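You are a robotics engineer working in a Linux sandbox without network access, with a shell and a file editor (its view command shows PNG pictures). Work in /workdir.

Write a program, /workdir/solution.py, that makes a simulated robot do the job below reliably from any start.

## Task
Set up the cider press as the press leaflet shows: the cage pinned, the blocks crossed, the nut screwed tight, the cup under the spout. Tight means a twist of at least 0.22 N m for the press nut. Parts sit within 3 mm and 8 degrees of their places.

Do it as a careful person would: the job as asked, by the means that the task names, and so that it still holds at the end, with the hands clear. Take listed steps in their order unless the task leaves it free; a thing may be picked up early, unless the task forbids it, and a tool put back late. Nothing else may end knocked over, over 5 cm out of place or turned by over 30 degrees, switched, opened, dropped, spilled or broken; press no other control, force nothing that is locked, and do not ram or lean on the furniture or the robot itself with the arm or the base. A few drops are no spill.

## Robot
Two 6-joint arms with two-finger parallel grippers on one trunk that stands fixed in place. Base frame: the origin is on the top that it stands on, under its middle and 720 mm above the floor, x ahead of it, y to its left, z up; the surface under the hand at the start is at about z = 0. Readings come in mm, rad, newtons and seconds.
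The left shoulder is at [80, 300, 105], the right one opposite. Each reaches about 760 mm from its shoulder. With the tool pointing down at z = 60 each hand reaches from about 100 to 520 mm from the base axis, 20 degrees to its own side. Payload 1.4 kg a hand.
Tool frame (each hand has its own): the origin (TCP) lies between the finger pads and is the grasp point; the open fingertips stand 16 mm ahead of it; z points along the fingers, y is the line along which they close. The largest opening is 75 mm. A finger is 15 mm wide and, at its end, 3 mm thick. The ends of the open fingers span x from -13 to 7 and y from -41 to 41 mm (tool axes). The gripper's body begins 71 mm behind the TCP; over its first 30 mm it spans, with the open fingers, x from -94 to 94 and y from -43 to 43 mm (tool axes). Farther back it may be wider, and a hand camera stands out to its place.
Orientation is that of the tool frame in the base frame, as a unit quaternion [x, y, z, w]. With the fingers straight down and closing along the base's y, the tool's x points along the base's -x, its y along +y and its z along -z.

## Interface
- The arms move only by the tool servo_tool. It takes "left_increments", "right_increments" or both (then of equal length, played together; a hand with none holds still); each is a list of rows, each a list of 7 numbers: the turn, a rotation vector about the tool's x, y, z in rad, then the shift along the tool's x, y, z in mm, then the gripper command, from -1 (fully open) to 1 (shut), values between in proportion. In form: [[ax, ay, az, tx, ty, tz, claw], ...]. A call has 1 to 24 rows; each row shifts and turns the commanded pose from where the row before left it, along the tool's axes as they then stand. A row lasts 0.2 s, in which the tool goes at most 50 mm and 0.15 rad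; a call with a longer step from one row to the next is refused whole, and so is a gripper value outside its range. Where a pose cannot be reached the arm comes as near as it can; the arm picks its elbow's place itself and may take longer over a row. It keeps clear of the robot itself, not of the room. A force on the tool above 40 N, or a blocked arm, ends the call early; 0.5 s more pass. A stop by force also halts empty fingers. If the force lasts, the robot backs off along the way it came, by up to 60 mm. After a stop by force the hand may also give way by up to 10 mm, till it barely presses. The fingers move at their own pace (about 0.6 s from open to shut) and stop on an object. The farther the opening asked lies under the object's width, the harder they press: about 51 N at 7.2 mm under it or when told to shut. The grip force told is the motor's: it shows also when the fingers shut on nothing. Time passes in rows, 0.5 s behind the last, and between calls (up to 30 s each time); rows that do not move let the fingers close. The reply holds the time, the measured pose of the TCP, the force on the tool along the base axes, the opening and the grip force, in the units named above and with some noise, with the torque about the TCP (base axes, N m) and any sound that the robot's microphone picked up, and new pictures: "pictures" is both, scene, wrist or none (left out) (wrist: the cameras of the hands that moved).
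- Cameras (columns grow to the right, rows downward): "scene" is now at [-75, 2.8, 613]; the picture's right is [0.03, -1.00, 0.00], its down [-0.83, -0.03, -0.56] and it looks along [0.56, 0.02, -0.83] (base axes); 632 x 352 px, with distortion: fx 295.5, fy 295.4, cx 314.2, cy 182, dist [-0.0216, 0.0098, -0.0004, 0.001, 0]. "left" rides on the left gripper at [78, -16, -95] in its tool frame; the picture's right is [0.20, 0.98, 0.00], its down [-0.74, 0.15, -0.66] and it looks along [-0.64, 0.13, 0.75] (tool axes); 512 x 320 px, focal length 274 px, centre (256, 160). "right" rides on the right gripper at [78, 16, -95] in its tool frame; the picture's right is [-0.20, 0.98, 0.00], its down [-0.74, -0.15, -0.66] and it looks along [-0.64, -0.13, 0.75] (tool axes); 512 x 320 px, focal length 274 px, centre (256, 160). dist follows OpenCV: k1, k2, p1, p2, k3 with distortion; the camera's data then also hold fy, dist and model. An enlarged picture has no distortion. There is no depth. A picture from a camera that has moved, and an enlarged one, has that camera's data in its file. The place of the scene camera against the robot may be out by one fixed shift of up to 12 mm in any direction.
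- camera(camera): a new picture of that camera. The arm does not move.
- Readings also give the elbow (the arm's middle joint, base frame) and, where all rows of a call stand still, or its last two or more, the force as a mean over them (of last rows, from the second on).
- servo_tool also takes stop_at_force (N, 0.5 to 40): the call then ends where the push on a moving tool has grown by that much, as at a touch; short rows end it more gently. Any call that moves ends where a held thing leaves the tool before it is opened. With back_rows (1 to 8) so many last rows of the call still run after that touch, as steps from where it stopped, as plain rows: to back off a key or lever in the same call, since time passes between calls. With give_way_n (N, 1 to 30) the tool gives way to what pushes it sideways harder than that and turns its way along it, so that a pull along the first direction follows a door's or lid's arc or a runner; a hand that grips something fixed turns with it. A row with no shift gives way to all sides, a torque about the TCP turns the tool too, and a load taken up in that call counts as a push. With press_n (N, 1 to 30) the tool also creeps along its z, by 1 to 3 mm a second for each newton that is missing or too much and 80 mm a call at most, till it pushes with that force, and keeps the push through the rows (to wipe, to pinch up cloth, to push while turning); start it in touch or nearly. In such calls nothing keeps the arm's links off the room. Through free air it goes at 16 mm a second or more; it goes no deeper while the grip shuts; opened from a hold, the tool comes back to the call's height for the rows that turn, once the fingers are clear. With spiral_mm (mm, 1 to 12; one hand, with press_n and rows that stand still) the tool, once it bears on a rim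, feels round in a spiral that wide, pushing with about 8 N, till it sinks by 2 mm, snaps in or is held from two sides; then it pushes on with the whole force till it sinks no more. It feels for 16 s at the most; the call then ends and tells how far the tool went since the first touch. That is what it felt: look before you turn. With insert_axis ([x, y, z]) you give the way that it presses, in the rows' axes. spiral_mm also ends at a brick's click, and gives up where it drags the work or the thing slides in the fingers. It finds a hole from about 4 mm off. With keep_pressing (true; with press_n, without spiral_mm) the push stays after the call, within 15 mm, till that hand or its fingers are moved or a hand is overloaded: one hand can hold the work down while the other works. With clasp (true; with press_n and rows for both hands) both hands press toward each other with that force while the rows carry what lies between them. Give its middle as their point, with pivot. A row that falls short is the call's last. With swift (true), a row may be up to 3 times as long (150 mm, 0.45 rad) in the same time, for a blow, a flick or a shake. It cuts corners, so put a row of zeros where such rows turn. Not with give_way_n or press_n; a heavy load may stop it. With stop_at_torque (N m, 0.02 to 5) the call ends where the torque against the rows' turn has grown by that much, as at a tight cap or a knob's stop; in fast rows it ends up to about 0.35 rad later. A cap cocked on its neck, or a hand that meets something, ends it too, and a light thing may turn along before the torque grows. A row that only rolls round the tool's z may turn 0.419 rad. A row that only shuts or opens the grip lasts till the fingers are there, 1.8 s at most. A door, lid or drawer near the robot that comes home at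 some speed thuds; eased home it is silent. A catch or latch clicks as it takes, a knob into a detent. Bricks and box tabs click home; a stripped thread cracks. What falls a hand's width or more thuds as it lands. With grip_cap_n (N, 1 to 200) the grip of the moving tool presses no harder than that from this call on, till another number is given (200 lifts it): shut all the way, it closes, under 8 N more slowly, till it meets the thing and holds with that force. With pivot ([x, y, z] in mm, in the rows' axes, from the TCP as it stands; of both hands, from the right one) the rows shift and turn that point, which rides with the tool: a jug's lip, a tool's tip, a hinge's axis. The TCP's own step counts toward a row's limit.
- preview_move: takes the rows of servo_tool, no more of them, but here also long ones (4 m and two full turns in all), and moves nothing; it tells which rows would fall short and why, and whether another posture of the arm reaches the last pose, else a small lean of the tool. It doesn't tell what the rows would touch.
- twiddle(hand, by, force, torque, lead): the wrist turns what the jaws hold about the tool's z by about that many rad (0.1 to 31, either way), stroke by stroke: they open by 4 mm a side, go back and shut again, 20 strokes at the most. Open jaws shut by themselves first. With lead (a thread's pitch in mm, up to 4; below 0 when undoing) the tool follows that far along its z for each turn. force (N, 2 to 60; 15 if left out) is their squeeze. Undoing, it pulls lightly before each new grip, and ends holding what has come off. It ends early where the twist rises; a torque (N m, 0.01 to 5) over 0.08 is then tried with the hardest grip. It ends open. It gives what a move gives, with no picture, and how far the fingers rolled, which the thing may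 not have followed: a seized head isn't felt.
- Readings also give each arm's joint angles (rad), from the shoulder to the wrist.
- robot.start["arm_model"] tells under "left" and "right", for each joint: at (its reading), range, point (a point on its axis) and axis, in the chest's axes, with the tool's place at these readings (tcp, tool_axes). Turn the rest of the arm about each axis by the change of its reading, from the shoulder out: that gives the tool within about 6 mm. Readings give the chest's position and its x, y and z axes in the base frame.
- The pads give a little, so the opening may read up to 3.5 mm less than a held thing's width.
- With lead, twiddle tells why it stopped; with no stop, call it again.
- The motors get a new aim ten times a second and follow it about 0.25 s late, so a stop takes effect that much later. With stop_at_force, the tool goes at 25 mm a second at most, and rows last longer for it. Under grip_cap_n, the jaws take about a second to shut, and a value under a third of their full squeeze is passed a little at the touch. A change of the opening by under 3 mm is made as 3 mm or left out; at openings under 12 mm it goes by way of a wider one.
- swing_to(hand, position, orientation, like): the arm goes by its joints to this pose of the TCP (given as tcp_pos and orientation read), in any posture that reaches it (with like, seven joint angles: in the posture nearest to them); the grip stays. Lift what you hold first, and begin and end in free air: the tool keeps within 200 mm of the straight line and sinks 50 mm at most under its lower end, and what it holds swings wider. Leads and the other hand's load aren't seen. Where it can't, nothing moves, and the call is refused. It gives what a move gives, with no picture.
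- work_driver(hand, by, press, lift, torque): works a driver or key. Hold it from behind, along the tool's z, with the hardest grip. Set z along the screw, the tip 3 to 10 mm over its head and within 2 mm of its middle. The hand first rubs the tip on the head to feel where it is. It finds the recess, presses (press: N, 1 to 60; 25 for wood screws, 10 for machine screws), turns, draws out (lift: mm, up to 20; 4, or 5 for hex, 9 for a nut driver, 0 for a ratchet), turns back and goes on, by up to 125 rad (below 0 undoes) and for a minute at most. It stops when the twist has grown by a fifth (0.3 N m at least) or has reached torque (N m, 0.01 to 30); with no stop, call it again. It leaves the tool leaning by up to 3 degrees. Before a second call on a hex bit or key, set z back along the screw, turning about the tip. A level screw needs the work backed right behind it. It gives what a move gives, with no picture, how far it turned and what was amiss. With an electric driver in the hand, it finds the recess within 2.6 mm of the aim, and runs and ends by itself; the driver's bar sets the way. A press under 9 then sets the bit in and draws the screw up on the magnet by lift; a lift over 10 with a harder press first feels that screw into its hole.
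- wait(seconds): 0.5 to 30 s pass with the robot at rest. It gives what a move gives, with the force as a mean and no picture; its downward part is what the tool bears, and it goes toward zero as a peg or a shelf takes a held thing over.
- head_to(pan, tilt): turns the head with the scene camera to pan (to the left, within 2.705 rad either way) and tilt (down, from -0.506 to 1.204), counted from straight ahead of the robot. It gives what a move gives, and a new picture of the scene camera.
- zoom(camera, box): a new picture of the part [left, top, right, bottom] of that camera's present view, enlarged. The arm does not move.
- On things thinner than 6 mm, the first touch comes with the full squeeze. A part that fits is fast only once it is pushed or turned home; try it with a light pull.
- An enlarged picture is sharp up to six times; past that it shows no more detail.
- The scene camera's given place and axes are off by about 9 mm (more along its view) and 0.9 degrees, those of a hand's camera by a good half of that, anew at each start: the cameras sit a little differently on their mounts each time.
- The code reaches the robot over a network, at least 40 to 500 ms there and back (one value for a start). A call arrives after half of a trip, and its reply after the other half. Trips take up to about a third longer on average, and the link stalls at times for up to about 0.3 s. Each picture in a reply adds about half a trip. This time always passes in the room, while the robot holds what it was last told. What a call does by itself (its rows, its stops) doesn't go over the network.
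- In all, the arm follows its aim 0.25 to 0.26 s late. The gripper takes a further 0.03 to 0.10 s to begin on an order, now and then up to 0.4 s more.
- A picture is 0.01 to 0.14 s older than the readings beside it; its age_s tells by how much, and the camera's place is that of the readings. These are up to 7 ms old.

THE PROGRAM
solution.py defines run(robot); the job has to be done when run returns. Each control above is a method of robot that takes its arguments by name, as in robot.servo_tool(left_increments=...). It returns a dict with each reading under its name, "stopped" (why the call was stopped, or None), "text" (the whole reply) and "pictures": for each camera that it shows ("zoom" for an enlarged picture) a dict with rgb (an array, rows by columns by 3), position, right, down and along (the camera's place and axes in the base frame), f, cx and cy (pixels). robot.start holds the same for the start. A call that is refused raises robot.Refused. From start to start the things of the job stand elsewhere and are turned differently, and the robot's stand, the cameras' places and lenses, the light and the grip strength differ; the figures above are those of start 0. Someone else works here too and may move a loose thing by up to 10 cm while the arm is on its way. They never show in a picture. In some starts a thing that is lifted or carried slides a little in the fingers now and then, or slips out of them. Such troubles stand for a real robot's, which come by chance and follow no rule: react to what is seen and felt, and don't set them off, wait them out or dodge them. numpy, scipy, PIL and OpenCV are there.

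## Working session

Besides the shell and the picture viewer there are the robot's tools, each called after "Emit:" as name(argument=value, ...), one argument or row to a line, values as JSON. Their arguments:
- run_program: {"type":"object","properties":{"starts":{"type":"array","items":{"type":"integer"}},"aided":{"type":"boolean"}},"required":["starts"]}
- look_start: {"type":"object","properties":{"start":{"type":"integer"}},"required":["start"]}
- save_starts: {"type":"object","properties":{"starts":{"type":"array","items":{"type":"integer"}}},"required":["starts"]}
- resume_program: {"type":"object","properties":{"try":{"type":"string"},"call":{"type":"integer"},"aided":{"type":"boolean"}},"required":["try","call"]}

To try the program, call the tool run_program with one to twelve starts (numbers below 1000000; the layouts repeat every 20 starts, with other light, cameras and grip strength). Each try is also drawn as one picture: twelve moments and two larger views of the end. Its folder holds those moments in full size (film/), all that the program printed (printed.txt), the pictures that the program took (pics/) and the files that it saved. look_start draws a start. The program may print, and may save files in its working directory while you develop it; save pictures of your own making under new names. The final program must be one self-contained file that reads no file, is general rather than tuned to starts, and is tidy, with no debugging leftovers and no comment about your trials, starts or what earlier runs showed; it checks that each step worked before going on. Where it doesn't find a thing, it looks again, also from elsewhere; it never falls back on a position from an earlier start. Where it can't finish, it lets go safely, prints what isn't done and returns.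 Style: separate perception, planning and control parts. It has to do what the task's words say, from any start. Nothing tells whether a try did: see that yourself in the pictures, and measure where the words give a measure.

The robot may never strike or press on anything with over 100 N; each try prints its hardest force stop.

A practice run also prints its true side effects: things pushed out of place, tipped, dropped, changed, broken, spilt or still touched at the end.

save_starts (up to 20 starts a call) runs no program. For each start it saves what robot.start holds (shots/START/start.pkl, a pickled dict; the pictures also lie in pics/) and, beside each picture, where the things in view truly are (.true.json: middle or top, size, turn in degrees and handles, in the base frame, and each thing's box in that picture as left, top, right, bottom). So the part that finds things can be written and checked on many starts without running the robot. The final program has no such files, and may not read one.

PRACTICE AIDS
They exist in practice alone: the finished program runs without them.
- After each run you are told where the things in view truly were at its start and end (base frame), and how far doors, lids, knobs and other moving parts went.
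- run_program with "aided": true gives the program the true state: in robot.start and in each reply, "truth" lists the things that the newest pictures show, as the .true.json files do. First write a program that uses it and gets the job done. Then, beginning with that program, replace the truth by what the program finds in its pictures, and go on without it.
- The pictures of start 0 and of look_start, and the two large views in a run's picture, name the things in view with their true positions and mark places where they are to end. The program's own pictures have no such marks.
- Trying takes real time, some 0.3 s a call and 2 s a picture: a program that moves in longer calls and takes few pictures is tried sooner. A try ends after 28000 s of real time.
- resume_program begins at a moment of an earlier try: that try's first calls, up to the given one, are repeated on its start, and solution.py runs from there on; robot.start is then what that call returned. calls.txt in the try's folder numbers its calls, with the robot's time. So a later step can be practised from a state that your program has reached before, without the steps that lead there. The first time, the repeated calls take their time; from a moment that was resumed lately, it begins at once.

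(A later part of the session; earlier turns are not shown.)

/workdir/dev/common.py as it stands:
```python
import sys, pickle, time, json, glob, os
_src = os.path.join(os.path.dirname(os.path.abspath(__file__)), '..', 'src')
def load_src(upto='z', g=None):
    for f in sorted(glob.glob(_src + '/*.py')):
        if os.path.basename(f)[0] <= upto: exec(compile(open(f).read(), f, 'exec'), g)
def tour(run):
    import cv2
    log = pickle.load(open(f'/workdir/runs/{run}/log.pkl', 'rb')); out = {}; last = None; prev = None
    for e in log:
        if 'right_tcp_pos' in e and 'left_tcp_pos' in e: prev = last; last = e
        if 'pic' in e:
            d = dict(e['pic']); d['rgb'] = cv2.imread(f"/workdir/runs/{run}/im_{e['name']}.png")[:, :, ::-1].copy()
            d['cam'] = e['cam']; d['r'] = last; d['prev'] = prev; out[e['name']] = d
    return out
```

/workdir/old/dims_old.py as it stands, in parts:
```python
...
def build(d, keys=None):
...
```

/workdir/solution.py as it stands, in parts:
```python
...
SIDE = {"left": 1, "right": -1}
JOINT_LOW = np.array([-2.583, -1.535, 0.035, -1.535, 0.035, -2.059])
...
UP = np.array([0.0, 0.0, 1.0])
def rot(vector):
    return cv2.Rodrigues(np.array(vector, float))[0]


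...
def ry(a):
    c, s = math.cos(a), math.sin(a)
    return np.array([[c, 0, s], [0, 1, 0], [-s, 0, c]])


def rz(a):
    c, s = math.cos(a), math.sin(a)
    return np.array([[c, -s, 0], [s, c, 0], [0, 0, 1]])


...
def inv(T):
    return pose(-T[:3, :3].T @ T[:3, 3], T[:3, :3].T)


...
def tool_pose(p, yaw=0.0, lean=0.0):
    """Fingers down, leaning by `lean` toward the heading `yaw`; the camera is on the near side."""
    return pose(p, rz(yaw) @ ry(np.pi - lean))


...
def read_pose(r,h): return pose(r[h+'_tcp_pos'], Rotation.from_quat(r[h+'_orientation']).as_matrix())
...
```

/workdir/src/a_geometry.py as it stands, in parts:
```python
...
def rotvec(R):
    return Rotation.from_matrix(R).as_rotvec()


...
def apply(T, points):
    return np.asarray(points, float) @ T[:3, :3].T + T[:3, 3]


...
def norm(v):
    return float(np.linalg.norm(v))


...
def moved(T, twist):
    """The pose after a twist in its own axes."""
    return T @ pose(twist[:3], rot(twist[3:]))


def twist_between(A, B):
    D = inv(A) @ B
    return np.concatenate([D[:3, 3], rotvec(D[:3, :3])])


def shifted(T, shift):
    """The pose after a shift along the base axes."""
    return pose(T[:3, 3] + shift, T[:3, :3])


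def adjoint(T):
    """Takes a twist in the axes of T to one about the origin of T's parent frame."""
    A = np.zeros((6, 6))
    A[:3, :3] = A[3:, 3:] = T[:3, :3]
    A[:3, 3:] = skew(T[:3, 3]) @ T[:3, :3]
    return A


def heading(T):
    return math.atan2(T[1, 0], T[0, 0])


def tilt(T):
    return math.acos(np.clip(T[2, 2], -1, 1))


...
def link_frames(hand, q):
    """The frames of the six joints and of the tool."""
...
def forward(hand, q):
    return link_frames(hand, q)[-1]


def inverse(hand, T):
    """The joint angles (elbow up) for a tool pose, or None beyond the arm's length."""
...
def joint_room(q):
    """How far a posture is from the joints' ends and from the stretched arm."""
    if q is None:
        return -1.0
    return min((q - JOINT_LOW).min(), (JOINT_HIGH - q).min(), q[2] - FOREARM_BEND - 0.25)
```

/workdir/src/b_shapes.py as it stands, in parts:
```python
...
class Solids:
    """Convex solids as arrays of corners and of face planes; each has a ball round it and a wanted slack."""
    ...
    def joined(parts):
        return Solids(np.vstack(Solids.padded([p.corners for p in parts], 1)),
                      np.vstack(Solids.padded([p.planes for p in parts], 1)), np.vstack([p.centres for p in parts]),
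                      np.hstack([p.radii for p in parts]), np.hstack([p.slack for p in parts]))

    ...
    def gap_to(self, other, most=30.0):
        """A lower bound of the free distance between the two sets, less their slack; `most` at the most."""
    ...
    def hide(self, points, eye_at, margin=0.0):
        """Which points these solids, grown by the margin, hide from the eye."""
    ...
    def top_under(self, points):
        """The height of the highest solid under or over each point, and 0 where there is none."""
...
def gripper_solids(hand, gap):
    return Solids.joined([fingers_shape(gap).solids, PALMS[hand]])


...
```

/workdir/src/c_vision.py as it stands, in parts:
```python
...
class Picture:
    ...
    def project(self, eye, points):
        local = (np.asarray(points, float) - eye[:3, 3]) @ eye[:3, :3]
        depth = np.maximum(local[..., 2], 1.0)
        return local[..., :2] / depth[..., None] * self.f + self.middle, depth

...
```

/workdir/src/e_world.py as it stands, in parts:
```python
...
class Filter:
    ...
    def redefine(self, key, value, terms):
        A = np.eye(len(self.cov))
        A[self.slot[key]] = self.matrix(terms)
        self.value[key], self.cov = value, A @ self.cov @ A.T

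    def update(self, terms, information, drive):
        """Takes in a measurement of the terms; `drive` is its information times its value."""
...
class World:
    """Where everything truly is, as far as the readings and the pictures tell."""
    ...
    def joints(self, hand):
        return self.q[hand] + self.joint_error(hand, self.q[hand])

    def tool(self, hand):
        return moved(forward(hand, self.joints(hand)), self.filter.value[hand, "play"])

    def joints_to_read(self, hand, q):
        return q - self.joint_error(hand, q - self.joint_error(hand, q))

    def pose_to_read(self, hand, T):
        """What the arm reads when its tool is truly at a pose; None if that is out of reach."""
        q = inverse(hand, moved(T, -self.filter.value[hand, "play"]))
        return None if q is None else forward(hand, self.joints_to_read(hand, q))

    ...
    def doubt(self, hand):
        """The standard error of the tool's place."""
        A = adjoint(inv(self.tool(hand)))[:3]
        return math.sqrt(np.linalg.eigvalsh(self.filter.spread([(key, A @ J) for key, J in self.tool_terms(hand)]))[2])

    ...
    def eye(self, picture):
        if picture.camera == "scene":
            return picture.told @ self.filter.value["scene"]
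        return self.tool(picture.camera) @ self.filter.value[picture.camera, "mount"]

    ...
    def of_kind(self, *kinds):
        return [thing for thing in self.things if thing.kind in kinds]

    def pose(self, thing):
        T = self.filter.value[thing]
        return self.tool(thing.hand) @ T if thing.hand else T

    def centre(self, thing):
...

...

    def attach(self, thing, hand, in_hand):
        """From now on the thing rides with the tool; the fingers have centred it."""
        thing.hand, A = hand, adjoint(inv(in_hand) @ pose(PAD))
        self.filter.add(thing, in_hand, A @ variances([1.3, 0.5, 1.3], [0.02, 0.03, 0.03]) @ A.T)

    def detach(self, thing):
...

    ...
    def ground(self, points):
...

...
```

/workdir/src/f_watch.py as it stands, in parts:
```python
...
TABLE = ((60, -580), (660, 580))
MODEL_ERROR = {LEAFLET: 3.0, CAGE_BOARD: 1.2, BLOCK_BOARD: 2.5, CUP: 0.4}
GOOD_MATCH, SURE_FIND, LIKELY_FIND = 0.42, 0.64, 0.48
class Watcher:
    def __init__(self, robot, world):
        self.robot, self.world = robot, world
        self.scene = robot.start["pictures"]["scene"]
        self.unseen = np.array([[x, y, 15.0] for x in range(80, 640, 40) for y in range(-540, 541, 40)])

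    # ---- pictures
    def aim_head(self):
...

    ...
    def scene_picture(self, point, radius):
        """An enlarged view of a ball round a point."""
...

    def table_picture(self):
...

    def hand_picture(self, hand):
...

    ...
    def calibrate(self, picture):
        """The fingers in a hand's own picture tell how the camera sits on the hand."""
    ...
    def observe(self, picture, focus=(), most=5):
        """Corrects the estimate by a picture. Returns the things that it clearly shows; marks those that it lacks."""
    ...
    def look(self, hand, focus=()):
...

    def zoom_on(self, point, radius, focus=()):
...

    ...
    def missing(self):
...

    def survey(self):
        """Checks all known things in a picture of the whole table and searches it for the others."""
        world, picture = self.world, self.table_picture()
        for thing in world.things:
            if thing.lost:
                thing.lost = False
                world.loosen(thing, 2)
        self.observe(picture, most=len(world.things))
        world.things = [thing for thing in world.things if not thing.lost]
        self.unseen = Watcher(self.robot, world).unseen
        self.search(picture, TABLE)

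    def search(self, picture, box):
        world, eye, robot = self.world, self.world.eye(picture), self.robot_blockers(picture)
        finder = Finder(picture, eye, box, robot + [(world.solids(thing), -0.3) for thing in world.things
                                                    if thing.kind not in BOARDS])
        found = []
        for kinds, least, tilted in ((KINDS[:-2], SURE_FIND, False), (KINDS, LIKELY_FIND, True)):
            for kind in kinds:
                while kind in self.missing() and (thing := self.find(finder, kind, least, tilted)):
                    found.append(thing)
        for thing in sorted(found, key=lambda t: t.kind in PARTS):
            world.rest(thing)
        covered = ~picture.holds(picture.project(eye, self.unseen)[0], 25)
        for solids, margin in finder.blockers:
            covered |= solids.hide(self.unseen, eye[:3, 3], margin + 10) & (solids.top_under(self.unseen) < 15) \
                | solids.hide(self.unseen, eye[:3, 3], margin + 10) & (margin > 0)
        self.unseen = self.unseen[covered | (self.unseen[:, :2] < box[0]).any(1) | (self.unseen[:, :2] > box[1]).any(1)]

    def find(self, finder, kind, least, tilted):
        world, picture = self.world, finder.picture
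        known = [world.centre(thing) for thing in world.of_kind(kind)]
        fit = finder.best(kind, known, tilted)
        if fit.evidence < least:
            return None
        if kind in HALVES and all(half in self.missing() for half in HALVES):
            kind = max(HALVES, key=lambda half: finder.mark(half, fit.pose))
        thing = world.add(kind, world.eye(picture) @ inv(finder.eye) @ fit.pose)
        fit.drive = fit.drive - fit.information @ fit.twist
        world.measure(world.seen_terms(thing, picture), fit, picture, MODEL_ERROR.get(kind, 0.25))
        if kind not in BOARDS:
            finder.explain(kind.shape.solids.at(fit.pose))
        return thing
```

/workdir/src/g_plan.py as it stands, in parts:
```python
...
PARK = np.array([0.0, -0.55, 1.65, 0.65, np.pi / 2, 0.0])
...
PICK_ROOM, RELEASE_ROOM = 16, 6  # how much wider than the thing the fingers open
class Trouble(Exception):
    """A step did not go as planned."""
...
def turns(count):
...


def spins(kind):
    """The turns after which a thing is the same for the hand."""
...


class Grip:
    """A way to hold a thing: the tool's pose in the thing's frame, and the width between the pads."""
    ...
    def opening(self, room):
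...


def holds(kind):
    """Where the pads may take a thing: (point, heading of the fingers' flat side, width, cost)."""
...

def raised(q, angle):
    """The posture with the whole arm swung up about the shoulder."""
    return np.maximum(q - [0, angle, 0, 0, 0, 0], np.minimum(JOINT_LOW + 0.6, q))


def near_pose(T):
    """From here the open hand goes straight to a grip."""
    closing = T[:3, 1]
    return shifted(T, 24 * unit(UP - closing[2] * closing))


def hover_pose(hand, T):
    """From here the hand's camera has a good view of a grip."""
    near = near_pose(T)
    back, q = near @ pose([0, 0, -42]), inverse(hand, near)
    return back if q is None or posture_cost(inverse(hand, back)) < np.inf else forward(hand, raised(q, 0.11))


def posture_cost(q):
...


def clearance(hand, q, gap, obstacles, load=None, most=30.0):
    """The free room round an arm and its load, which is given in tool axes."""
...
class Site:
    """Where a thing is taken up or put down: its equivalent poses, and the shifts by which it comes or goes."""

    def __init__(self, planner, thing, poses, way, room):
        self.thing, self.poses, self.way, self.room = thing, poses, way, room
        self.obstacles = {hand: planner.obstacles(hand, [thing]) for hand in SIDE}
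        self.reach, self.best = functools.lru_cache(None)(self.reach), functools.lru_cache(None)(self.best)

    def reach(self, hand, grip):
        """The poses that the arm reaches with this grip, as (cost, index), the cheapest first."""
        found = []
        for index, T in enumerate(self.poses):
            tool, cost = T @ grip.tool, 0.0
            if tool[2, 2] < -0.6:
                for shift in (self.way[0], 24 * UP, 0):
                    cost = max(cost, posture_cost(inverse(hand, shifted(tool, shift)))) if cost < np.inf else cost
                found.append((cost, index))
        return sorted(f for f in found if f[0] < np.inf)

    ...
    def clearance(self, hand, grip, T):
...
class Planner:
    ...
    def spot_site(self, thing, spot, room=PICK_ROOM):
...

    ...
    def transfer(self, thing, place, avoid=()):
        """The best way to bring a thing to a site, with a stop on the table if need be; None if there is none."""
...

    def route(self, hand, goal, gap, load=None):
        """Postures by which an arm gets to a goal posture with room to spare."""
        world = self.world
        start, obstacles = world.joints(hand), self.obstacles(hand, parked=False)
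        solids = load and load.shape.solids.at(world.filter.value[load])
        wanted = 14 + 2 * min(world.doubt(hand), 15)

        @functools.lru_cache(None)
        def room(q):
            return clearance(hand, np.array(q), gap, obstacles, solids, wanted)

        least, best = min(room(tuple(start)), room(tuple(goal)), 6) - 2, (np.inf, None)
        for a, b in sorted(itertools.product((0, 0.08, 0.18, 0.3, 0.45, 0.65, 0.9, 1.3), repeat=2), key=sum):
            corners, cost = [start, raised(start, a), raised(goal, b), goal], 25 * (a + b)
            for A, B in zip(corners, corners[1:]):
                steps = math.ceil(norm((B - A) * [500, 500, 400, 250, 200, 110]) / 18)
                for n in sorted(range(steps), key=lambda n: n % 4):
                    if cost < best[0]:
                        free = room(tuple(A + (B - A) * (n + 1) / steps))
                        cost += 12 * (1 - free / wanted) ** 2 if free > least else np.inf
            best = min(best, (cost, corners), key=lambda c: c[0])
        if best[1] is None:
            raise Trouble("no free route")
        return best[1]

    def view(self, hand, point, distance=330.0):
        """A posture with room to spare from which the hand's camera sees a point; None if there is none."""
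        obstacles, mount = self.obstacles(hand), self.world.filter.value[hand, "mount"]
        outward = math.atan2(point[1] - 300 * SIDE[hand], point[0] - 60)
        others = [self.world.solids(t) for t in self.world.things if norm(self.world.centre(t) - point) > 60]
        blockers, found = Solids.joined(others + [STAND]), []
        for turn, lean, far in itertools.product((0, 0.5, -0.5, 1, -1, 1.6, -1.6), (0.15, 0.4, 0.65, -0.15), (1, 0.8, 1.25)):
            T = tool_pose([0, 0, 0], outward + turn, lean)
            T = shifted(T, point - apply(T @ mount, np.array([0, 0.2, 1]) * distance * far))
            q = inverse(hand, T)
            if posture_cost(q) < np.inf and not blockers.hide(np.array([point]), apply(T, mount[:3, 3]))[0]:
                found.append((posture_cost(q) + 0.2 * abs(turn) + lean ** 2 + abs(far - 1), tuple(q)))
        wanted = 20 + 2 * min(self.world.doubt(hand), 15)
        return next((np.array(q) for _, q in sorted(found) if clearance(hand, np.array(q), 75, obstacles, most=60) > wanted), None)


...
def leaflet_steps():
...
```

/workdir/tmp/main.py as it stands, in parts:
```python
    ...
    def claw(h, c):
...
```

```bash
cd /workdir; python3 - <<'EOF'
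s=open('src/g_plan.py').read()
a=s.index("    def route(self"); b=s.index("    def view(self")
s=s[:a]+'''    def route(self, hand, goal, load=None):
        """The postures by which an arm gets to a goal posture, each with the free room round it."""
        world = self.world
        start, obstacles = world.joints(hand), self.obstacles(hand, parked=False)
        solids = load and load.shape.solids.at(world.filter.value[load])
        wanted, gap = 16 + 2 * min(world.doubt(hand), 15), round(world.gap[hand])

        @functools.lru_cache(None)
        def room(q):
            return clearance(hand, np.array(q), gap, obstacles, solids, wanted)

        least, best = min(room(tuple(start)), room(tuple(goal)), 6) - 2, (np.inf, None)
        for a, b in sorted(itertools.product((0, 0.08, 0.18, 0.3, 0.45, 0.65, 0.9, 1.3), repeat=2), key=sum):
            corners, cost, chain = [start, raised(start, a), raised(goal, b), goal], 25 * (a + b), []
            for A, B in zip(corners, corners[1:]):
                steps = math.ceil(norm((B - A) * [500, 500, 400, 250, 200, 110]) / 18)
                chain += [tuple(A + (B - A) * (n + 1) / steps) for n in range(steps)]
            for q in chain[2::4] + chain[::4] + chain[1::2]:
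                if cost < best[0]:
                    cost += 14 * (1 - room(q) / wanted) ** 2 if room(q) > least else np.inf
            best = min(best, (cost, chain), key=lambda c: c[0])
        if best[1] is None:
            raise Trouble("there is no free route")
        return [(np.array(q), room(q) / wanted) for q in best[1]]

'''+s[b:]
s=s.replace("each with the free room round it","each with its share of the wanted room")
open('src/g_plan.py','w').write(s)
EOF
cat > src/h_control.py <<'EOF'


# ======================================================================================
# Control: moving the arms and the fingers
# ======================================================================================

FAST, CARRY, STEADY, SLOW = 44.0, 32.0, 12.0, 5.0  # mm a row; 330 mm count as one rad
MOST_ROWS, TOUCH = 24, 18.0


def row_time(A, B, pace):
    twist = twist_between(A, B)
    return max(norm(twist[:3]), 330 * norm(twist[3:])) / pace


def paced(start, legs):
    """Poses a row apart, through legs (pose, pace), starting and ending gently. Also gives the legs left over."""
    poses, times = [start], [0.0]
    while legs and times[-1] < MOST_ROWS - 6:
        T, pace = legs[0]
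        time, left = row_time(poses[-1], T, pace), MOST_ROWS - 4 - times[-1]
        poses.append(T if time <= left else moved(poses[-1], twist_between(poses[-1], T) * left / time))
        times.append(times[-1] + min(time, left) + 1e-9)
        legs = legs[1:] if time <= left else legs
    ramp = min(2.5, times[-1] / 2)
    middles = np.arange(math.ceil(times[-1] + ramp + 0.2)) + 0.5
    speeds = np.minimum(np.minimum(middles, middles[::-1]), max(ramp, 0.5))
    at = np.interp(np.cumsum(speeds) / speeds.sum() * times[-1], times, np.arange(len(times))).clip(max=len(times) - 1 - 1e-9)
    return [moved(poses[int(a)], twist_between(poses[int(a)], poses[int(a) + 1]) * (a % 1)) for a in at], legs


class Arms:
    def __init__(self, robot, world):
        self.robot, self.world = robot, world
        self.claw = {hand: -1.0 for hand in SIDE}
        self.load = {hand: None for hand in SIDE}
        self.width = {hand: 0.0 for hand in SIDE}

    def play(self, hand, poses, **options):
        """Sends the arm through poses as it reads them, one a row. Tells whether it was stopped."""
        twists = [twist_between(A, B) for A, B in zip([self.world.read[hand]] + poses, poses)]
        rows = [[*map(float, twist[3:]), *map(float, twist[:3]), self.claw[hand]] for twist in twists]
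        try:
            self.reply = self.robot.servo_tool(**{hand + "_increments": rows}, **options)
        except self.robot.Refused as refusal:
            raise Trouble(f"a move was refused ({refusal})")
        self.world.take(self.reply)
        thing = self.load[hand]
        if thing and self.world.gap[hand] < min(self.width[hand] / 2, 6):
            self.unload(hand)
            thing.lost = True
            raise Trouble(f"the {thing.kind.name} slipped out of the fingers")
        return bool(self.reply["stopped"])

    def follow(self, hand, legs, **options):
        while legs:
            poses, legs = paced(self.world.read[hand], legs)
            if self.play(hand, poses, **options):
                return True
        return False

    def travel(self, hand, route):
        top = CARRY if self.load[hand] else FAST
        if self.follow(hand, [(forward(hand, self.world.joints_to_read(hand, q)), np.clip(top * room, STEADY, top))
                              for q, room in route]):
            raise Trouble("the arm was stopped on its way")

    def glide(self, hand, poses, pace=STEADY, **options):
        """Moves the tool straight through true poses. Tells whether it was stopped."""
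        poses = [self.world.pose_to_read(hand, T) for T in poses]
        if any(T is None for T in poses):
            raise Trouble("a pose is out of reach")
        return self.follow(hand, [(T, pace) for T in poses], **options)

    def miss(self, hand, T):
        """How far the pads are from where this tool pose has them; a turn counts with a lever of 50 mm."""
        twist = twist_between(self.world.tool(hand) @ pose(PAD), T @ pose(PAD))
        return math.hypot(norm(twist[:3]), 50 * norm(twist[3:]))

    def settle(self, hand, T, within, tries=2):
        """The joints are soft: in free air, what is left of a move is made up for."""
        for _ in range(tries):
            if self.miss(hand, T) > within:
                self.glide(hand, [T], SLOW)

    def set_gap(self, hand, gap):
        self.claw[hand] = float(np.clip(1 - gap / 37.5, -1, 1))

    def move_fingers(self, hand, gap, **options):
        self.set_gap(hand, gap)
        self.play(hand, [self.world.read[hand]], **options)

    def grasp(self, hand, thing, grip, cap):
        """Shuts the fingers on a thing that lies between them as the grip has it."""
        world = self.world
        self.move_fingers(hand, 0, grip_cap_n=cap)
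        if not -5 < world.gap[hand] - grip.width < 3.5:
            raise Trouble(f"the fingers did not shut well on the {thing.kind.name}")
        off = apply(inv(world.tool(hand)) @ world.pose(thing) @ grip.tool, PAD) - PAD
        world.attach(thing, hand, pose(off * [1, 0, 1]) @ inv(grip.tool))
        self.load[hand], self.width[hand] = thing, grip.width

    def unload(self, hand):
        self.world.detach(self.load[hand])
        self.load[hand] = None

    def release(self, hand):
        self.unload(hand)
        self.move_fingers(hand, self.width[hand] + RELEASE_ROOM)
EOF
cat > src/i_job.py <<'EOF'


# ======================================================================================
# The job
# ======================================================================================

CUP_SQUEEZE, FULL_SQUEEZE = 18.0, 200.0
PITCH, STIR_RADIUS = 4.0, 31.0
FINGERTIP = np.array([1.3, 0.0, TIP])


class Job:
    def __init__(self, robot):
        self.world = World(robot.start)
        self.watcher, self.planner = Watcher(robot, self.world), Planner(self.world)
        self.arms, self.steps = Arms(robot, self.world), leaflet_steps()
        self.failed_grips = []

    # ---- getting about

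    def go(self, hand, q):
        other = next(h for h in SIDE if h != hand)
        for mover, goal in ((other, PARK), (hand, q)):
            if abs(self.world.joints(mover) - goal).max() > (0.12 if goal is PARK else 0.01):
                self.arms.travel(mover, self.planner.route(mover, goal, self.arms.load[mover]))

    def go_to(self, hand, T):
        q = inverse(hand, T)
        if joint_room(q) < 0:
            raise Trouble("a pose is out of reach")
        self.go(hand, q)

    def park(self):
        self.go("left", PARK)

    def look_from(self, hand, point, distance=330.0):
        """Brings a hand's camera to see a point and gives its picture; None if there is no such view."""
        q = self.planner.view(hand, np.array(point, float), distance)
        if q is not None:
            self.go(hand, q)
            return self.watcher.hand_picture(hand)

    # ---- finding things

    def begin(self):
        world, arms = self.world, self.arms
        for hand in SIDE:
            clear = shifted(world.read[hand], 70 * UP) @ pose(R=ry(-0.45))
            arms.follow(hand, [(clear, FAST)])
            arms.travel(hand, [(world.joints(hand) + (PARK - world.joints(hand)) * n / 12, 1.0) for n in range(1, 13)])
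        self.watcher.aim_head()
        self.watcher.survey()
        for hand in SIDE:
            own = [world.centre(t) for t in world.things if t.kind in PARTS and (world.centre(t)[1] > 0) == (hand == "left")]
            for point, distance in [(np.median(own, axis=0), 370)] * bool(own) + [(world.centre(t), 330) for t in world.of_kind(PRESS)]:
                picture = self.look_from(hand, point, distance)
                if picture:
                    self.watcher.calibrate(picture)
                    self.watcher.observe(picture, most=10)

    def look_for(self, kind):
        """Looks for things of a kind: with the head, then with the hands wherever the head does not see."""
        watcher = self.watcher
        self.park()
        watcher.survey()
        tried = []
        while kind in watcher.missing() and len(tried) < 12:
            spots = np.array([p for p in watcher.unseen if all(norm(p - other) > 90 for other in tried)])
            if not len(spots):
                return
            point = spots[(np.linalg.norm(spots[:, None] - spots, axis=-1) < 110).sum(1).argmax()]
            tried.append(point)
            picture = self.look_from("left" if point[1] > 0 else "right", point)
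            if picture:
                watcher.observe(picture)
                watcher.search(picture, (point[:2] - 150, point[:2] + 150))

    def loose(self, kind):
        return [t for t in self.world.of_kind(kind) if not t.lost and all(t is not step.thing for step in self.steps)]

    # ---- places

    def goal(self, step):
        """A part's place. The second half and the pins go by the eyes that are there."""
        world, low, high = self.world, *(s.thing for s in self.steps[:2])
        press = world.pose(world.of_kind(PRESS)[0])
        T = press @ step.place
        if step.kind is HIGH_HALF and low:
            T = pose([*world.pose(low)[:2, 3], T[2, 3]], rz(heading(world.pose(low)) + np.pi))
        elif step.kind is PIN and low and high:
            eyes = [apply(world.pose(half), [side * step.place[0, 3], 0, 56]) for half, side in ((low, 1), (high, -1))]
            T = pose([*(0.35 * eyes[0] + 0.65 * eyes[1])[:2], T[2, 3]], T[:3, :3])
        return T

    def goal_spins(self, step):
        return turns(24) if step.kind is NUT else spins(step.kind)

    def goal_site(self, step, thing):
        T = self.goal(step)
        return Site(self.planner, thing, [T @ spin for spin in self.goal_spins(step)], step.way @ T[:3, :3].T, RELEASE_ROOM)

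    def landmarks(self, step):
        halves = [s.thing for s in self.steps[:2] if s.thing and step.kind in HALVES + (PIN, LID)]
        return self.world.of_kind(PRESS) + halves

    def error(self, thing, T, kind_spins):
        """How far a thing is from a pose: sideways, upward and in angle."""
        P = self.world.pose(thing)
        shift = self.world.centre(thing) - apply(T, thing.shape.centre)
        angle = min(norm(rotvec((inv(T @ spin) @ P)[:3, :3])) for spin in kind_spins) if len(kind_spins) < 3 else tilt(inv(T) @ P)
        return norm(shift[:2]), shift[2], angle

    # ---- taking and putting

    def take(self, plan):
        world, arms, hand, thing, grip = self.world, self.arms, plan.hand, plan.thing, plan.grip
        world.turn_frame(thing, plan.spin)

        def target():
            return world.pose(thing) @ grip.tool

        planned = target()
        arms.set_gap(hand, grip.opening(PICK_ROOM))
        self.go_to(hand, hover_pose(hand, planned))
        shown = thing in self.watcher.look(hand, [thing])
        if not thing.lost and norm((target() - planned)[:3, 3]) < 12:
            arms.glide(hand, [near_pose(target())])
            shown |= thing in self.watcher.look(hand, [thing])
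        if thing.lost or not shown or norm((target() - planned)[:3, 3]) > 12:
            thing.lost |= not shown
            raise Trouble(f"the {thing.kind.name} is not where it was")
        arms.settle(hand, near_pose(target()), 2.0, 1)
        if arms.glide(hand, [target()], SLOW, stop_at_force=TOUCH) and arms.miss(hand, target()) > 3:
            raise Trouble(f"the fingers met something on their way to the {thing.kind.name}")
        arms.settle(hand, target(), 1.2, 1)
        lift = self.planner.lift(thing)
        arms.grasp(hand, thing, grip, CUP_SQUEEZE if thing.kind is CUP else FULL_SQUEEZE)
        if arms.glide(hand, [shifted(world.tool(hand), lift[0])], 8):
            raise Trouble(f"the {thing.kind.name} does not come free")
        self.watcher.look(hand, [thing])

    def lower(self, thing, goal, site, landmarks):
        """Carries a held thing along a site's way, looking and correcting, until it is down."""
        world, arms, hand = self.world, self.arms, thing.hand
        cost, index = site.best(hand, Grip(inv(world.filter.value[thing]), arms.width[hand]))
        if index is None:
            raise Trouble(f"the {thing.kind.name} cannot be put down as it is held")
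        spin = inv(goal()) @ site.poses[index]

        def target(shift):
            return shifted(goal() @ spin, shift) @ inv(world.filter.value[thing])

        self.go_to(hand, target(site.way[0]))
        self.watcher.look(hand, landmarks + [thing])
        arms.settle(hand, target(site.way[0]), 2.5, 1)
        for shift in site.way[1:]:
            if arms.glide(hand, [target(shift)], SLOW, stop_at_force=TOUCH):
                raise Trouble(f"the {thing.kind.name} met something on its way")
            for _ in range(3):
                self.watcher.look(hand, landmarks + [thing])
                miss = arms.miss(hand, target(shift))
                arms.settle(hand, target(shift), 0.7)
                if miss < 1.6:
                    break
        arms.glide(hand, [target(-1.0 * UP)], SLOW, stop_at_force=TOUCH)
        self.watcher.look(hand, landmarks + [thing])

    def let_go(self, thing, landmarks):
        hand, arms = thing.hand, self.arms
        arms.release(hand)
        T = self.world.tool(hand)
        arms.glide(hand, [near_pose(T), hover_pose(hand, T)], 9)
        return thing in self.watcher.look(hand, landmarks + [thing])

    def put_aside(self, thing, spot):
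        site = self.planner.spot_site(thing, spot, RELEASE_ROOM)
        self.lower(thing, lambda: spot, site, [])
        self.let_go(thing, [])

    def fetch(self, step):
        """Takes a part for a step, in a grip that suits its place."""
        for _ in range(3):
            if not self.loose(step.kind):
                self.look_for(step.kind)
            plans = [self.planner.transfer(t, self.goal_site(step, t), self.failed_grips) for t in self.loose(step.kind)]
            plan = min(filter(None, plans), key=lambda p: p.cost, default=None)
            if not plan:
                raise Trouble(f"no {step.kind.name} is found within reach")
            self.take(plan)
            if plan.spot is None:
                return plan.thing
            self.put_aside(plan.thing, plan.spot)
        raise Trouble(f"no grip on the {step.kind.name} suits its place")

    def do(self, step):
        thing = self.fetch(step)
        self.lower(thing, lambda: self.goal(step), self.goal_site(step, thing), self.landmarks(step))
        if step.kind is NUT:
            return self.screw(step, thing)
        self.let_go(thing, self.landmarks(step))
        self.watcher.zoom_on(self.world.centre(thing), thing.shape.radius + 30, self.landmarks(step) + [thing])
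        step.thing = thing

    def recover(self):
        world, arms = self.world, self.arms
        for hand in SIDE:
            if abs(world.joints(hand) - PARK).max() > 0.12:
                if arms.load[hand]:
                    arms.release(hand)
                elif world.gap[hand] < 60:
                    arms.move_fingers(hand, world.gap[hand] + 10)
                arms.travel(hand, [(raised(world.joints(hand), 0.15), 0.3)])
        self.park()
        self.watcher.survey()

    def run(self):
        self.begin()
        for step in self.steps:
            for _ in range(2):
                try:
                    self.do(step)
                    break
                except Trouble as trouble:
                    print(f"With {step.name}: {trouble}.")
                    self.recover()
        self.park()


def run(robot):
    Job(robot).run()
EOF
python3 - <<'EOF'
s=open('/workdir/src/e_world.py').read()
s=s.replace('''    def attach(self, thing''','''    def turn_frame(self, thing, spin):
        """Names a thing's pose anew, after a turn that leaves it the same."""
        self.filter.redefine(thing, self.filter.value[thing] @ spin, [(thing, adjoint(inv(spin)))])

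    def attach(self, thing''')
open('/workdir/src/e_world.py','w').write(s)
s=open('/workdir/src/f_watch.py').read()
s=s.replace('''        self.unseen = np.array([[x, y, 15.0] for x in range(80, 640, 40) for y in range(-540, 541, 40)])
''','''        self.unseen = SPOTS
''').replace("self.unseen = Watcher(self.robot, world).unseen","self.unseen = SPOTS")
s=s.replace('''MODEL_ERROR =''','''SPOTS = np.array([[x, y, 15.0] for x in range(100, 600, 40) for y in range(-540, 541, 40)])
MODEL_ERROR =''')
a=s.index("        covered = ~picture"); b=s.index("    def find(self")
s=s[:a]+'''        spots = self.unseen
        covered = ~picture.holds(picture.project(eye, spots)[0], 25) | ((spots[:, :2] < box[0]) | (spots[:, :2] > box[1])).any(1)
        for solids, margin in finder.blockers:
            covered |= solids.hide(spots, eye[:3, 3], margin + 10)
        taken = Solids.joined([STAND] + [world.solids(thing) for thing in world.of_kind(PRESS, LEAFLET)]).top_under(spots) > 0
        self.unseen = spots[covered & ~taken]

'''+s[b:]
open('/workdir/src/f_watch.py','w').write(s)
EOF
```

```text
(no output)
```

```bash
cd /workdir; python3 - <<'EOF'
s=open('src/g_plan.py').read()
s=s.replace('''    def __init__(self, planner, thing, poses, way, room):
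        self.thing, self.poses, self.way, self.room = thing, poses, way, room
''','''    def __init__(self, planner, thing, poses, way, room, turn=0.0):
        self.thing, self.poses, self.way, self.room = thing, poses, way, room
        self.turn = pose(R=rz(turn))
''')
s=s.replace('''                for shift in (self.way[0], 24 * UP, 0):
                    cost = max(cost, posture_cost(inverse(hand, shifted(tool, shift)))) if cost < np.inf else cost
''','''                for spot in (shifted(tool, self.way[0]), shifted(T @ self.turn @ grip.tool, 24 * UP), tool):
                    cost = max(cost, posture_cost(inverse(hand, spot))) if cost < np.inf else cost
''')
s=s.replace('''equivalent poses, and the shifts by which it comes or goes."""''','''equivalent poses, the shifts by which it comes or goes,
    and the turn that it gets there."""''')
open('src/g_plan.py','w').write(s)
s=open('src/i_job.py').read()
s=s.replace("step.way @ T[:3, :3].T, RELEASE_ROOM)","step.way @ T[:3, :3].T, RELEASE_ROOM,\n                    -FIRST_TURN * (step.kind is NUT))").replace("PITCH, STIR_RADIUS = 4.0, 31.0","PITCH, STIR_RADIUS, FIRST_TURN = 4.0, 31.0, 1.6")
open('src/i_job.py','w').write(s)
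EOF
cat > build.py <<'EOF'
"""build.py [addon.py ...]: joins src/*.py (and, for practice, add-ons) into solution.py"""
import glob, sys
text = "".join(open(f).read() for f in sorted(glob.glob("/workdir/src/*.py")))
for f in sys.argv[1:]:
    text += "\n\n" + open(f).read()
compile(text, "solution.py", "exec")
open("/workdir/solution.py", "w").write(text)
print(len(text.splitlines()), "lines")
EOF
cat > dev/rec.py <<'EOF'
# ---- practice add-on: watchdog + recorder
import signal, pickle, time, traceback
LOG = []; EVENTS = []; STATE = {'calls': 0, 'job': None}
class Recorder:
    def __init__(self, robot):
        self.robot, self.start, self.Refused = robot, robot.start, robot.Refused
        LOG.append(('start', {}, self.strip(robot.start)))
    def strip(self, r):
        e = {k: v for k, v in r.items() if k not in ('pictures', 'text')}
        e['pictures'] = {c: {k: v for k, v in p.items() if k != 'rgb'} for c, p in r.get('pictures', {}).items()}
        if r.get('stopped') or any(w in r.get('text', '') for w in ('sound', 'heard')): e['text'] = r.get('text')
        return e
    def __getattr__(self, name):
        def call(**kw):
            STATE['calls'] += 1
            try: r = getattr(self.robot, name)(**kw)
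            except self.Refused as e:
                LOG.append((name, kw, {'refused': str(e)})); raise
            LOG.append((name, kw, self.strip(r))); return r
        return call
def note(tag, **data):
    job = STATE['job']; w = job.world
    EVENTS.append(dict(tag=tag, call=STATE['calls'], things=[(t.kind.name, w.pose(t), t.hand, t.lost) for t in w.things],
                       tools={h: w.tool(h) for h in SIDE}, doubt={h: w.doubt(h) for h in SIDE}, **data))
def traced(cls, name):
    inner = getattr(cls, name)
    def outer(self, *a, **k):
        t = time.process_time(); label = ' '.join(str(getattr(x, 'name', None) or getattr(getattr(x, 'kind', None), 'name', '')) for x in a).strip()
        note('>' + name, label=label)
        try: return inner(self, *a, **k)
        except Trouble as e: note('!' + name, label=str(e)); raise
        finally: note('<' + name, label=label, cpu=time.process_time() - t)
    setattr(cls, name, outer)
def recorded(robot, main, limit=9000):
    def boom(*a): raise RuntimeError('watchdog')
    signal.signal(signal.SIGALRM, boom); signal.alarm(limit)
    for name in ('begin', 'take', 'lower', 'let_go', 'do', 'recover', 'look_for', 'screw'):
        if hasattr(Job, name): traced(Job, name)
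    traced(Watcher, 'observe'); traced(Watcher, 'survey')
    try:
        STATE['job'] = job = Job(Recorder(robot)); main(job)
    except Exception: print(traceback.format_exc()[-700:])
    signal.alarm(0)
    pickle.dump((LOG, EVENTS), open('log.pkl', 'wb'))
def start_id(robot):
    return {295.5: 0, 276.4: 1, 238.8: 2, 282.9: 3, 229.6: 4, 272.0: 5, 234.1: 6, 251.2: 7, 238.6: 8, 248.5: 9, 271.7: 10, 229.5: 11, 240.0: 12, 230.0: 13, 253.5: 14, 244.6: 15, 296.8: 16, 221.0: 17, 282.1: 18, 275.8: 19}.get(round(robot.start['pictures']['scene']['f'], 1), -1)
def run(robot):
    recorded(robot, lambda job: job.run())
EOF
cat > dev/exp8.py <<'EOF'
MODE = {'turn': True, 'turns': 3}
def stir_path(job, hand, R, centre, a0, a1, z0, z1):
    n = max(2, int(abs(a1 - a0) / 0.2))
    return [pose(np.array([centre[0] + STIR_RADIUS * math.cos(a), centre[1] + STIR_RADIUS * math.sin(a), z]) - R @ FINGERTIP, R)
            for a, z in zip(np.linspace(a0, a1, n + 1), np.linspace(z0, z1, n + 1))]
def screw(self, step, nut):
    world, arms, hand = self.world, self.arms, nut.hand
    press = world.of_kind(PRESS)[0]
    def snap(): 
        self.watcher.hand_picture(hand); self.watcher.scene_picture(apply(world.pose(press), [0, 0, 200]), 50); note('snap')
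    arms.glide(hand, [shifted(world.tool(hand), -3 * UP)], 2, stop_at_force=15); snap()
    if MODE['turn']:
        for part in range(2):
            axis = pose(apply(world.pose(press), [0, 0, 200])); T = world.tool(hand)
            arms.glide(hand, [axis @ pose([0, 0, PITCH * a / 2 / np.pi], rz(a)) @ inv(axis) @ T for a in np.linspace(0, -FIRST_TURN / 2, 6)[1:]], 25); snap()
    self.let_go(nut, [press]); snap()
    centre = apply(world.pose(press), [0, 0, 200]); z = world.pose(nut)[2, 3] + 10; a = heading(world.pose(nut)) + np.pi / 2
    R = tool_pose([0, 0, 0], math.atan2(centre[1] - 300 * SIDE[hand], centre[0] - 60), 0.45 if hand == 'right' else 0.7)[:3, :3]
    arms.move_fingers(hand, 0)
    first = stir_path(self, hand, R, centre, a, a - 1, z, z)[0]
    self.go_to(hand, shifted(first, 28 * UP)); self.watcher.look(hand, [press]); first = stir_path(self, hand, R, apply(world.pose(press), [0, 0, 200]), a, a - 1, z, z)[0]
    arms.settle(hand, shifted(first, 28 * UP), 1.5); arms.glide(hand, [first], SLOW, stop_at_force=TOUCH)
    centre = apply(world.pose(press), [0, 0, 200])
    for k in range(2 * MODE['turns']):
        z1 = max(z - PITCH / 2, MODE.get('floor', 0))
        stopped = arms.glide(hand, stir_path(self, hand, R, centre, a, a - np.pi, z, z1)[1:], 8 if k < MODE.get('free', 99) else 5, **({} if k < MODE.get('free', 99) else {'stop_at_force': 16}))
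        a, z = a - np.pi, z1; snap()
        if stopped: break
    arms.glide(hand, [shifted(world.tool(hand), 30 * UP)]); snap()
Job.screw = screw
def main(job):
    sid = start_id(job.watcher.robot); S = job.steps
    job.begin()
    todo = {4: [12], 6: [12, 13], 7: [0, 1, 2, 3], 11: [0, 1, 2, 3], 13: list(range(4, 13)), 10: [4, 5, 6, 7, 13]}[sid]
    if sid == 6: MODE['turn'] = False
    if sid == 13: MODE.update(turns=8, free=6, floor=195)
    for i in todo:
        for _ in range(2):
            try: job.do(S[i]); break
            except Trouble as trouble:
                print(i, trouble); job.recover()
    job.park(); job.watcher.table_picture()
def run(robot):
    recorded(robot, main, 3000)
EOF
cat > dev/fake.py <<'EOF'
import sys; sys.path.insert(0,'/workdir/dev')
from common import *
load_src('z', globals())
np.set_printoptions(precision=2, suppress=True, linewidth=170)
BY={k.name:k for k in KINDS}
class Refused(Exception): pass
class Fake:
    Refused=Refused
    def __init__(s,sid):
        s.start=pickle.load(open(f'/workdir/shots/{sid}/start.pkl','rb')); s.T={h:read_pose(s.start,h) for h in SIDE}; s.gap={h:75. for h in SIDE}; s.clock=0; s.width=0; s.calls=0; s.pics=0; s.least=99
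    def servo_tool(s,left_increments=None,right_increments=None,**kw):
        for h,rows in (('left',left_increments),('right',right_increments)):
            if not rows: continue
            assert 1<=len(rows)<=24,len(rows)
            for r in rows:
                assert norm(r[:3])<=0.15 and norm(r[3:6])<=50,r
                s.T[h]=moved(s.T[h],np.array(r[3:6]+r[:3])); q=inverse(h,s.T[h]); assert joint_room(q)>-0.01,(h,q)
                s.gap[h]=max(37.5*(1-r[6]),s.width if r[6]==1 else 0)
            s.clock+=0.2*len(rows)
        s.clock+=0.55; s.calls+=1; out={'stopped':None,'clock':s.clock}
        for h in SIDE: out.update({h+'_tcp_pos':s.T[h][:3,3],h+'_orientation':Rotation.from_matrix(s.T[h][:3,:3]).as_quat(),h+'_finger_gap':s.gap[h],h+'_joint angles':np.insert(inverse(h,s.T[h]),2,0)})
        return out
def setup(sid):
    R=Fake(sid); J=Job(R); W=J.world; V=J.watcher
    def survey():
        if W.things: return
        for n,T in pickle.load(open(f'/workdir/tmp/lay{sid}.pkl','rb')): W.add(BY[n],T)
        for t in W.things:
            if t.kind in PARTS:
                pts=apply(W.pose(t),t.shape.skin); W.filter.value[t]=shifted(W.pose(t),-UP*(pts[:,2]-W.ground(pts).clip(max=17 if t.kind is PLATE else 10)).min())
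        V.unseen=V.unseen[:0]
    def pic(*a): R.pics+=1; return True
    def observe(p,focus=(),most=0): W.filter.cov*=0.3; return list(focus)
    V.survey=survey; V.aim_head=V.hand_picture=V.scene_picture=V.table_picture=pic; V.calibrate=lambda p:0; V.observe=observe
    g=J.arms.grasp
    def grasp(hand,thing,grip,cap): R.width=grip.width; g(hand,thing,grip,cap)
    J.arms.grasp=grasp; u=J.arms.unload
    def unload(hand): R.width=0; u(hand)
    J.arms.unload=unload
    return R,J
if __name__=='__main__':
    note=lambda *a,**k:0
    exec(open('/workdir/dev/exp8.py').read().split('def main')[0])
    for sid in map(int,sys.argv[1:]):
        R,J=setup(sid); t=time.time(); J.run(); print(sid,'clock %.0f calls %d pics %d cpu %.0f'%(R.clock,R.calls,R.pics,time.time()-t))
EOF
timeout 550 python3 dev/fake.py 4 13 11
```

```text
4 clock 459 calls 204 pics 160 cpu 23
With the low-eyed cage half: no low-eyed half is found within reach.
With the low-eyed cage half: no low-eyed half is found within reach.
With a lower block: there is no free route.
With a lower block: there is no free route.
13 clock 441 calls 191 pics 142 cpu 30
With a lid: there is no free route.
With a lower block: there is no free route.
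With a lower block: there is no free route.
11 clock 453 calls 200 pics 149 cpu 38
```

```bash
cd /workdir; cat > dev/fake1.py <<'EOF'
from fake import *
import fake
fake.note=lambda *a,**k:0
exec(open('/workdir/dev/exp8.py').read().split('def main')[0],fake.__dict__)
R,J=setup(int(sys.argv[1])); W=J.world; r0=J.planner.route
def lim(hand,q,load):
    F=link_frames(hand,q); P={'grip':gripper_solids(hand,round(W.gap[hand])).at(F[-1]),'arm':Solids.joined([l.at(f) for l,f in zip(LINKS[1:],F[1:])])}
    if load: P['load']=load.shape.solids.at(F[-1]@W.filter.value[load])
    O=[(t.kind.name[:4],W.solids(t)) for t in W.things if not t.hand]+[('room',ROOM)]
    return '%.0f %s-%s'%min((p.gap_to(o),n,m) for n,p in P.items() for m,o in O)
def route(hand,goal,load=None):
    try: return r0(hand,goal,load)
    except Trouble:
        for nm,q in (('start',W.joints(hand)),('goal',goal)): print(nm,q,[lim(hand,raised(q,a),load) for a in (0,0.04,0.08,0.12,0.18,0.3,0.45,0.65)])
        raise
J.planner.route=route; J.run()
EOF
cd dev; python3 fake1.py 11
```

```text
start [-0.18  0.57  1.46  1.46  1.84 -0.64] ['30 load-bloc', '30 arm-bloc', '30 arm-bloc', '30 arm-bloc', '30 arm-bloc', '30 arm-bloc', '30 arm-bloc', '30 arm-bloc']
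goal [0.24 0.02 1.66 1.35 1.17 1.84] ['10 load-pin', '7 load-pres', '4 load-pres', '-2 load-pres', '-2 load-pres', '27 load-pres', '30 arm-bloc', '30 arm-bloc']
With a lid: there is no free route.
start [-0.28  0.38  1.67  1.33  0.87 -1.93] ['27 load-bloc', '30 arm-bloc', '30 arm-bloc', '30 arm-bloc', '30 arm-bloc', '30 arm-bloc', '30 arm-bloc', '30 arm-bloc']
goal [ 1.07 -0.21  1.9   1.04  2.2   0.94] ['9 grip-pres', '11 grip-pres', '9 load-pres', '5 load-pres', '2 load-pres', '12 load-pres', '30 arm-bloc', '30 arm-bloc']
With a lower block: there is no free route.
start [-0.28  0.36  1.58  1.44  0.87 -1.93] ['30 arm-bloc', '30 arm-bloc', '30 arm-bloc', '30 arm-bloc', '30 arm-bloc', '30 arm-bloc', '30 arm-bloc', '30 arm-bloc']
goal [ 1.07 -0.21  1.9   1.04  2.2   0.94] ['9 grip-pres', '11 grip-pres', '9 load-pres', '5 load-pres', '2 load-pres', '12 load-pres', '30 arm-bloc', '30 arm-bloc']
With a lower block: there is no free route.
```

```bash
cd /workdir; python3 - <<'EOF'
s=open('src/g_plan.py').read()
a=s.index("def raised(q, angle):"); b=s.index("def near_pose(T):")
s=s[:a]+'''def swung(q, angle):
    """The posture with the whole arm swung up about the shoulder."""
    return np.maximum(q - [0, angle, 0, 0, 0, 0], np.minimum(JOINT_LOW + 0.6, q))


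def raised(hand, q, height):
    """The posture with the pads straight above where they are. The arm needs the tool to lean outward for that."""
    frames = link_frames(hand, q)
    pads, across = frames[-1] @ pose(PAD), frames[0][:3, 1]
    higher = inverse(hand, pose(pads[:3, 3] + height * UP, rot(-across * height / 400) @ pads[:3, :3]) @ pose(-PAD))
    return higher if joint_room(higher) > min(0.03, joint_room(q) - 0.02) else swung(q, height / 350)


'''+s[b:]
s=s.replace("forward(hand, raised(q, 0.11))","forward(hand, raised(hand, q, 38))")
s=s.replace('''        for a, b in sorted(itertools.product((0, 0.08, 0.18, 0.3, 0.45, 0.65, 0.9, 1.3), repeat=2), key=sum):
            corners, cost, chain = [start, raised(start, a), raised(goal, b), goal], 25 * (a + b), []
''','''        vias = [[(height, raised(hand, q, height)) for height in (0, 30, 60, 100, 150, 220)]
                + [(40 + 400 * angle, swung(q, angle)) for angle in (0.2, 0.4, 0.7, 1.2)] for q in (start, goal)]
        for (a, first), (b, second) in sorted(itertools.product(*vias), key=lambda pair: pair[0][0] + pair[1][0]):
            corners, cost, chain = [start, first, second, goal], 0.06 * (a + b), []
''').replace("steps = math.ceil(norm((B - A) * [500, 500, 400, 250, 200, 110]) / 18)","steps = math.ceil(norm((B - A) * [500, 500, 400, 250, 200, 110]) / 18 - 0.01)")
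open('src/g_plan.py','w').write(s)
s=open('src/i_job.py').read().replace("raised(world.joints(hand), 0.15)","raised(hand, world.joints(hand), 50)"); open('src/i_job.py','w').write(s)
s=open('dev/fake1.py').read().replace("raised(q,a),load) for a in (0,0.04,0.08,0.12,0.18,0.3,0.45,0.65)","raised(hand,q,a),load) for a in (0,15,30,45,60,100,150)"); open('dev/fake1.py','w').write(s)
EOF
timeout 550 python3 dev/fake.py 4 13 11 6 7 10
```

```text
4 clock 456 calls 204 pics 160 cpu 22
With the low-eyed cage half: no low-eyed half is found within reach.
With the low-eyed cage half: no low-eyed half is found within reach.
13 clock 424 calls 183 pics 144 cpu 14
11 clock 429 calls 186 pics 148 cpu 21
6 clock 440 calls 189 pics 148 cpu 26
With an upper block: no block is found within reach.
With an upper block: no block is found within reach.
7 clock 435 calls 188 pics 146 cpu 15
10 clock 455 calls 200 pics 160 cpu 18
```

```bash
cd /workdir
python3 build.py dev/rec.py dev/exp8.py
```

```text
2199 lines
```

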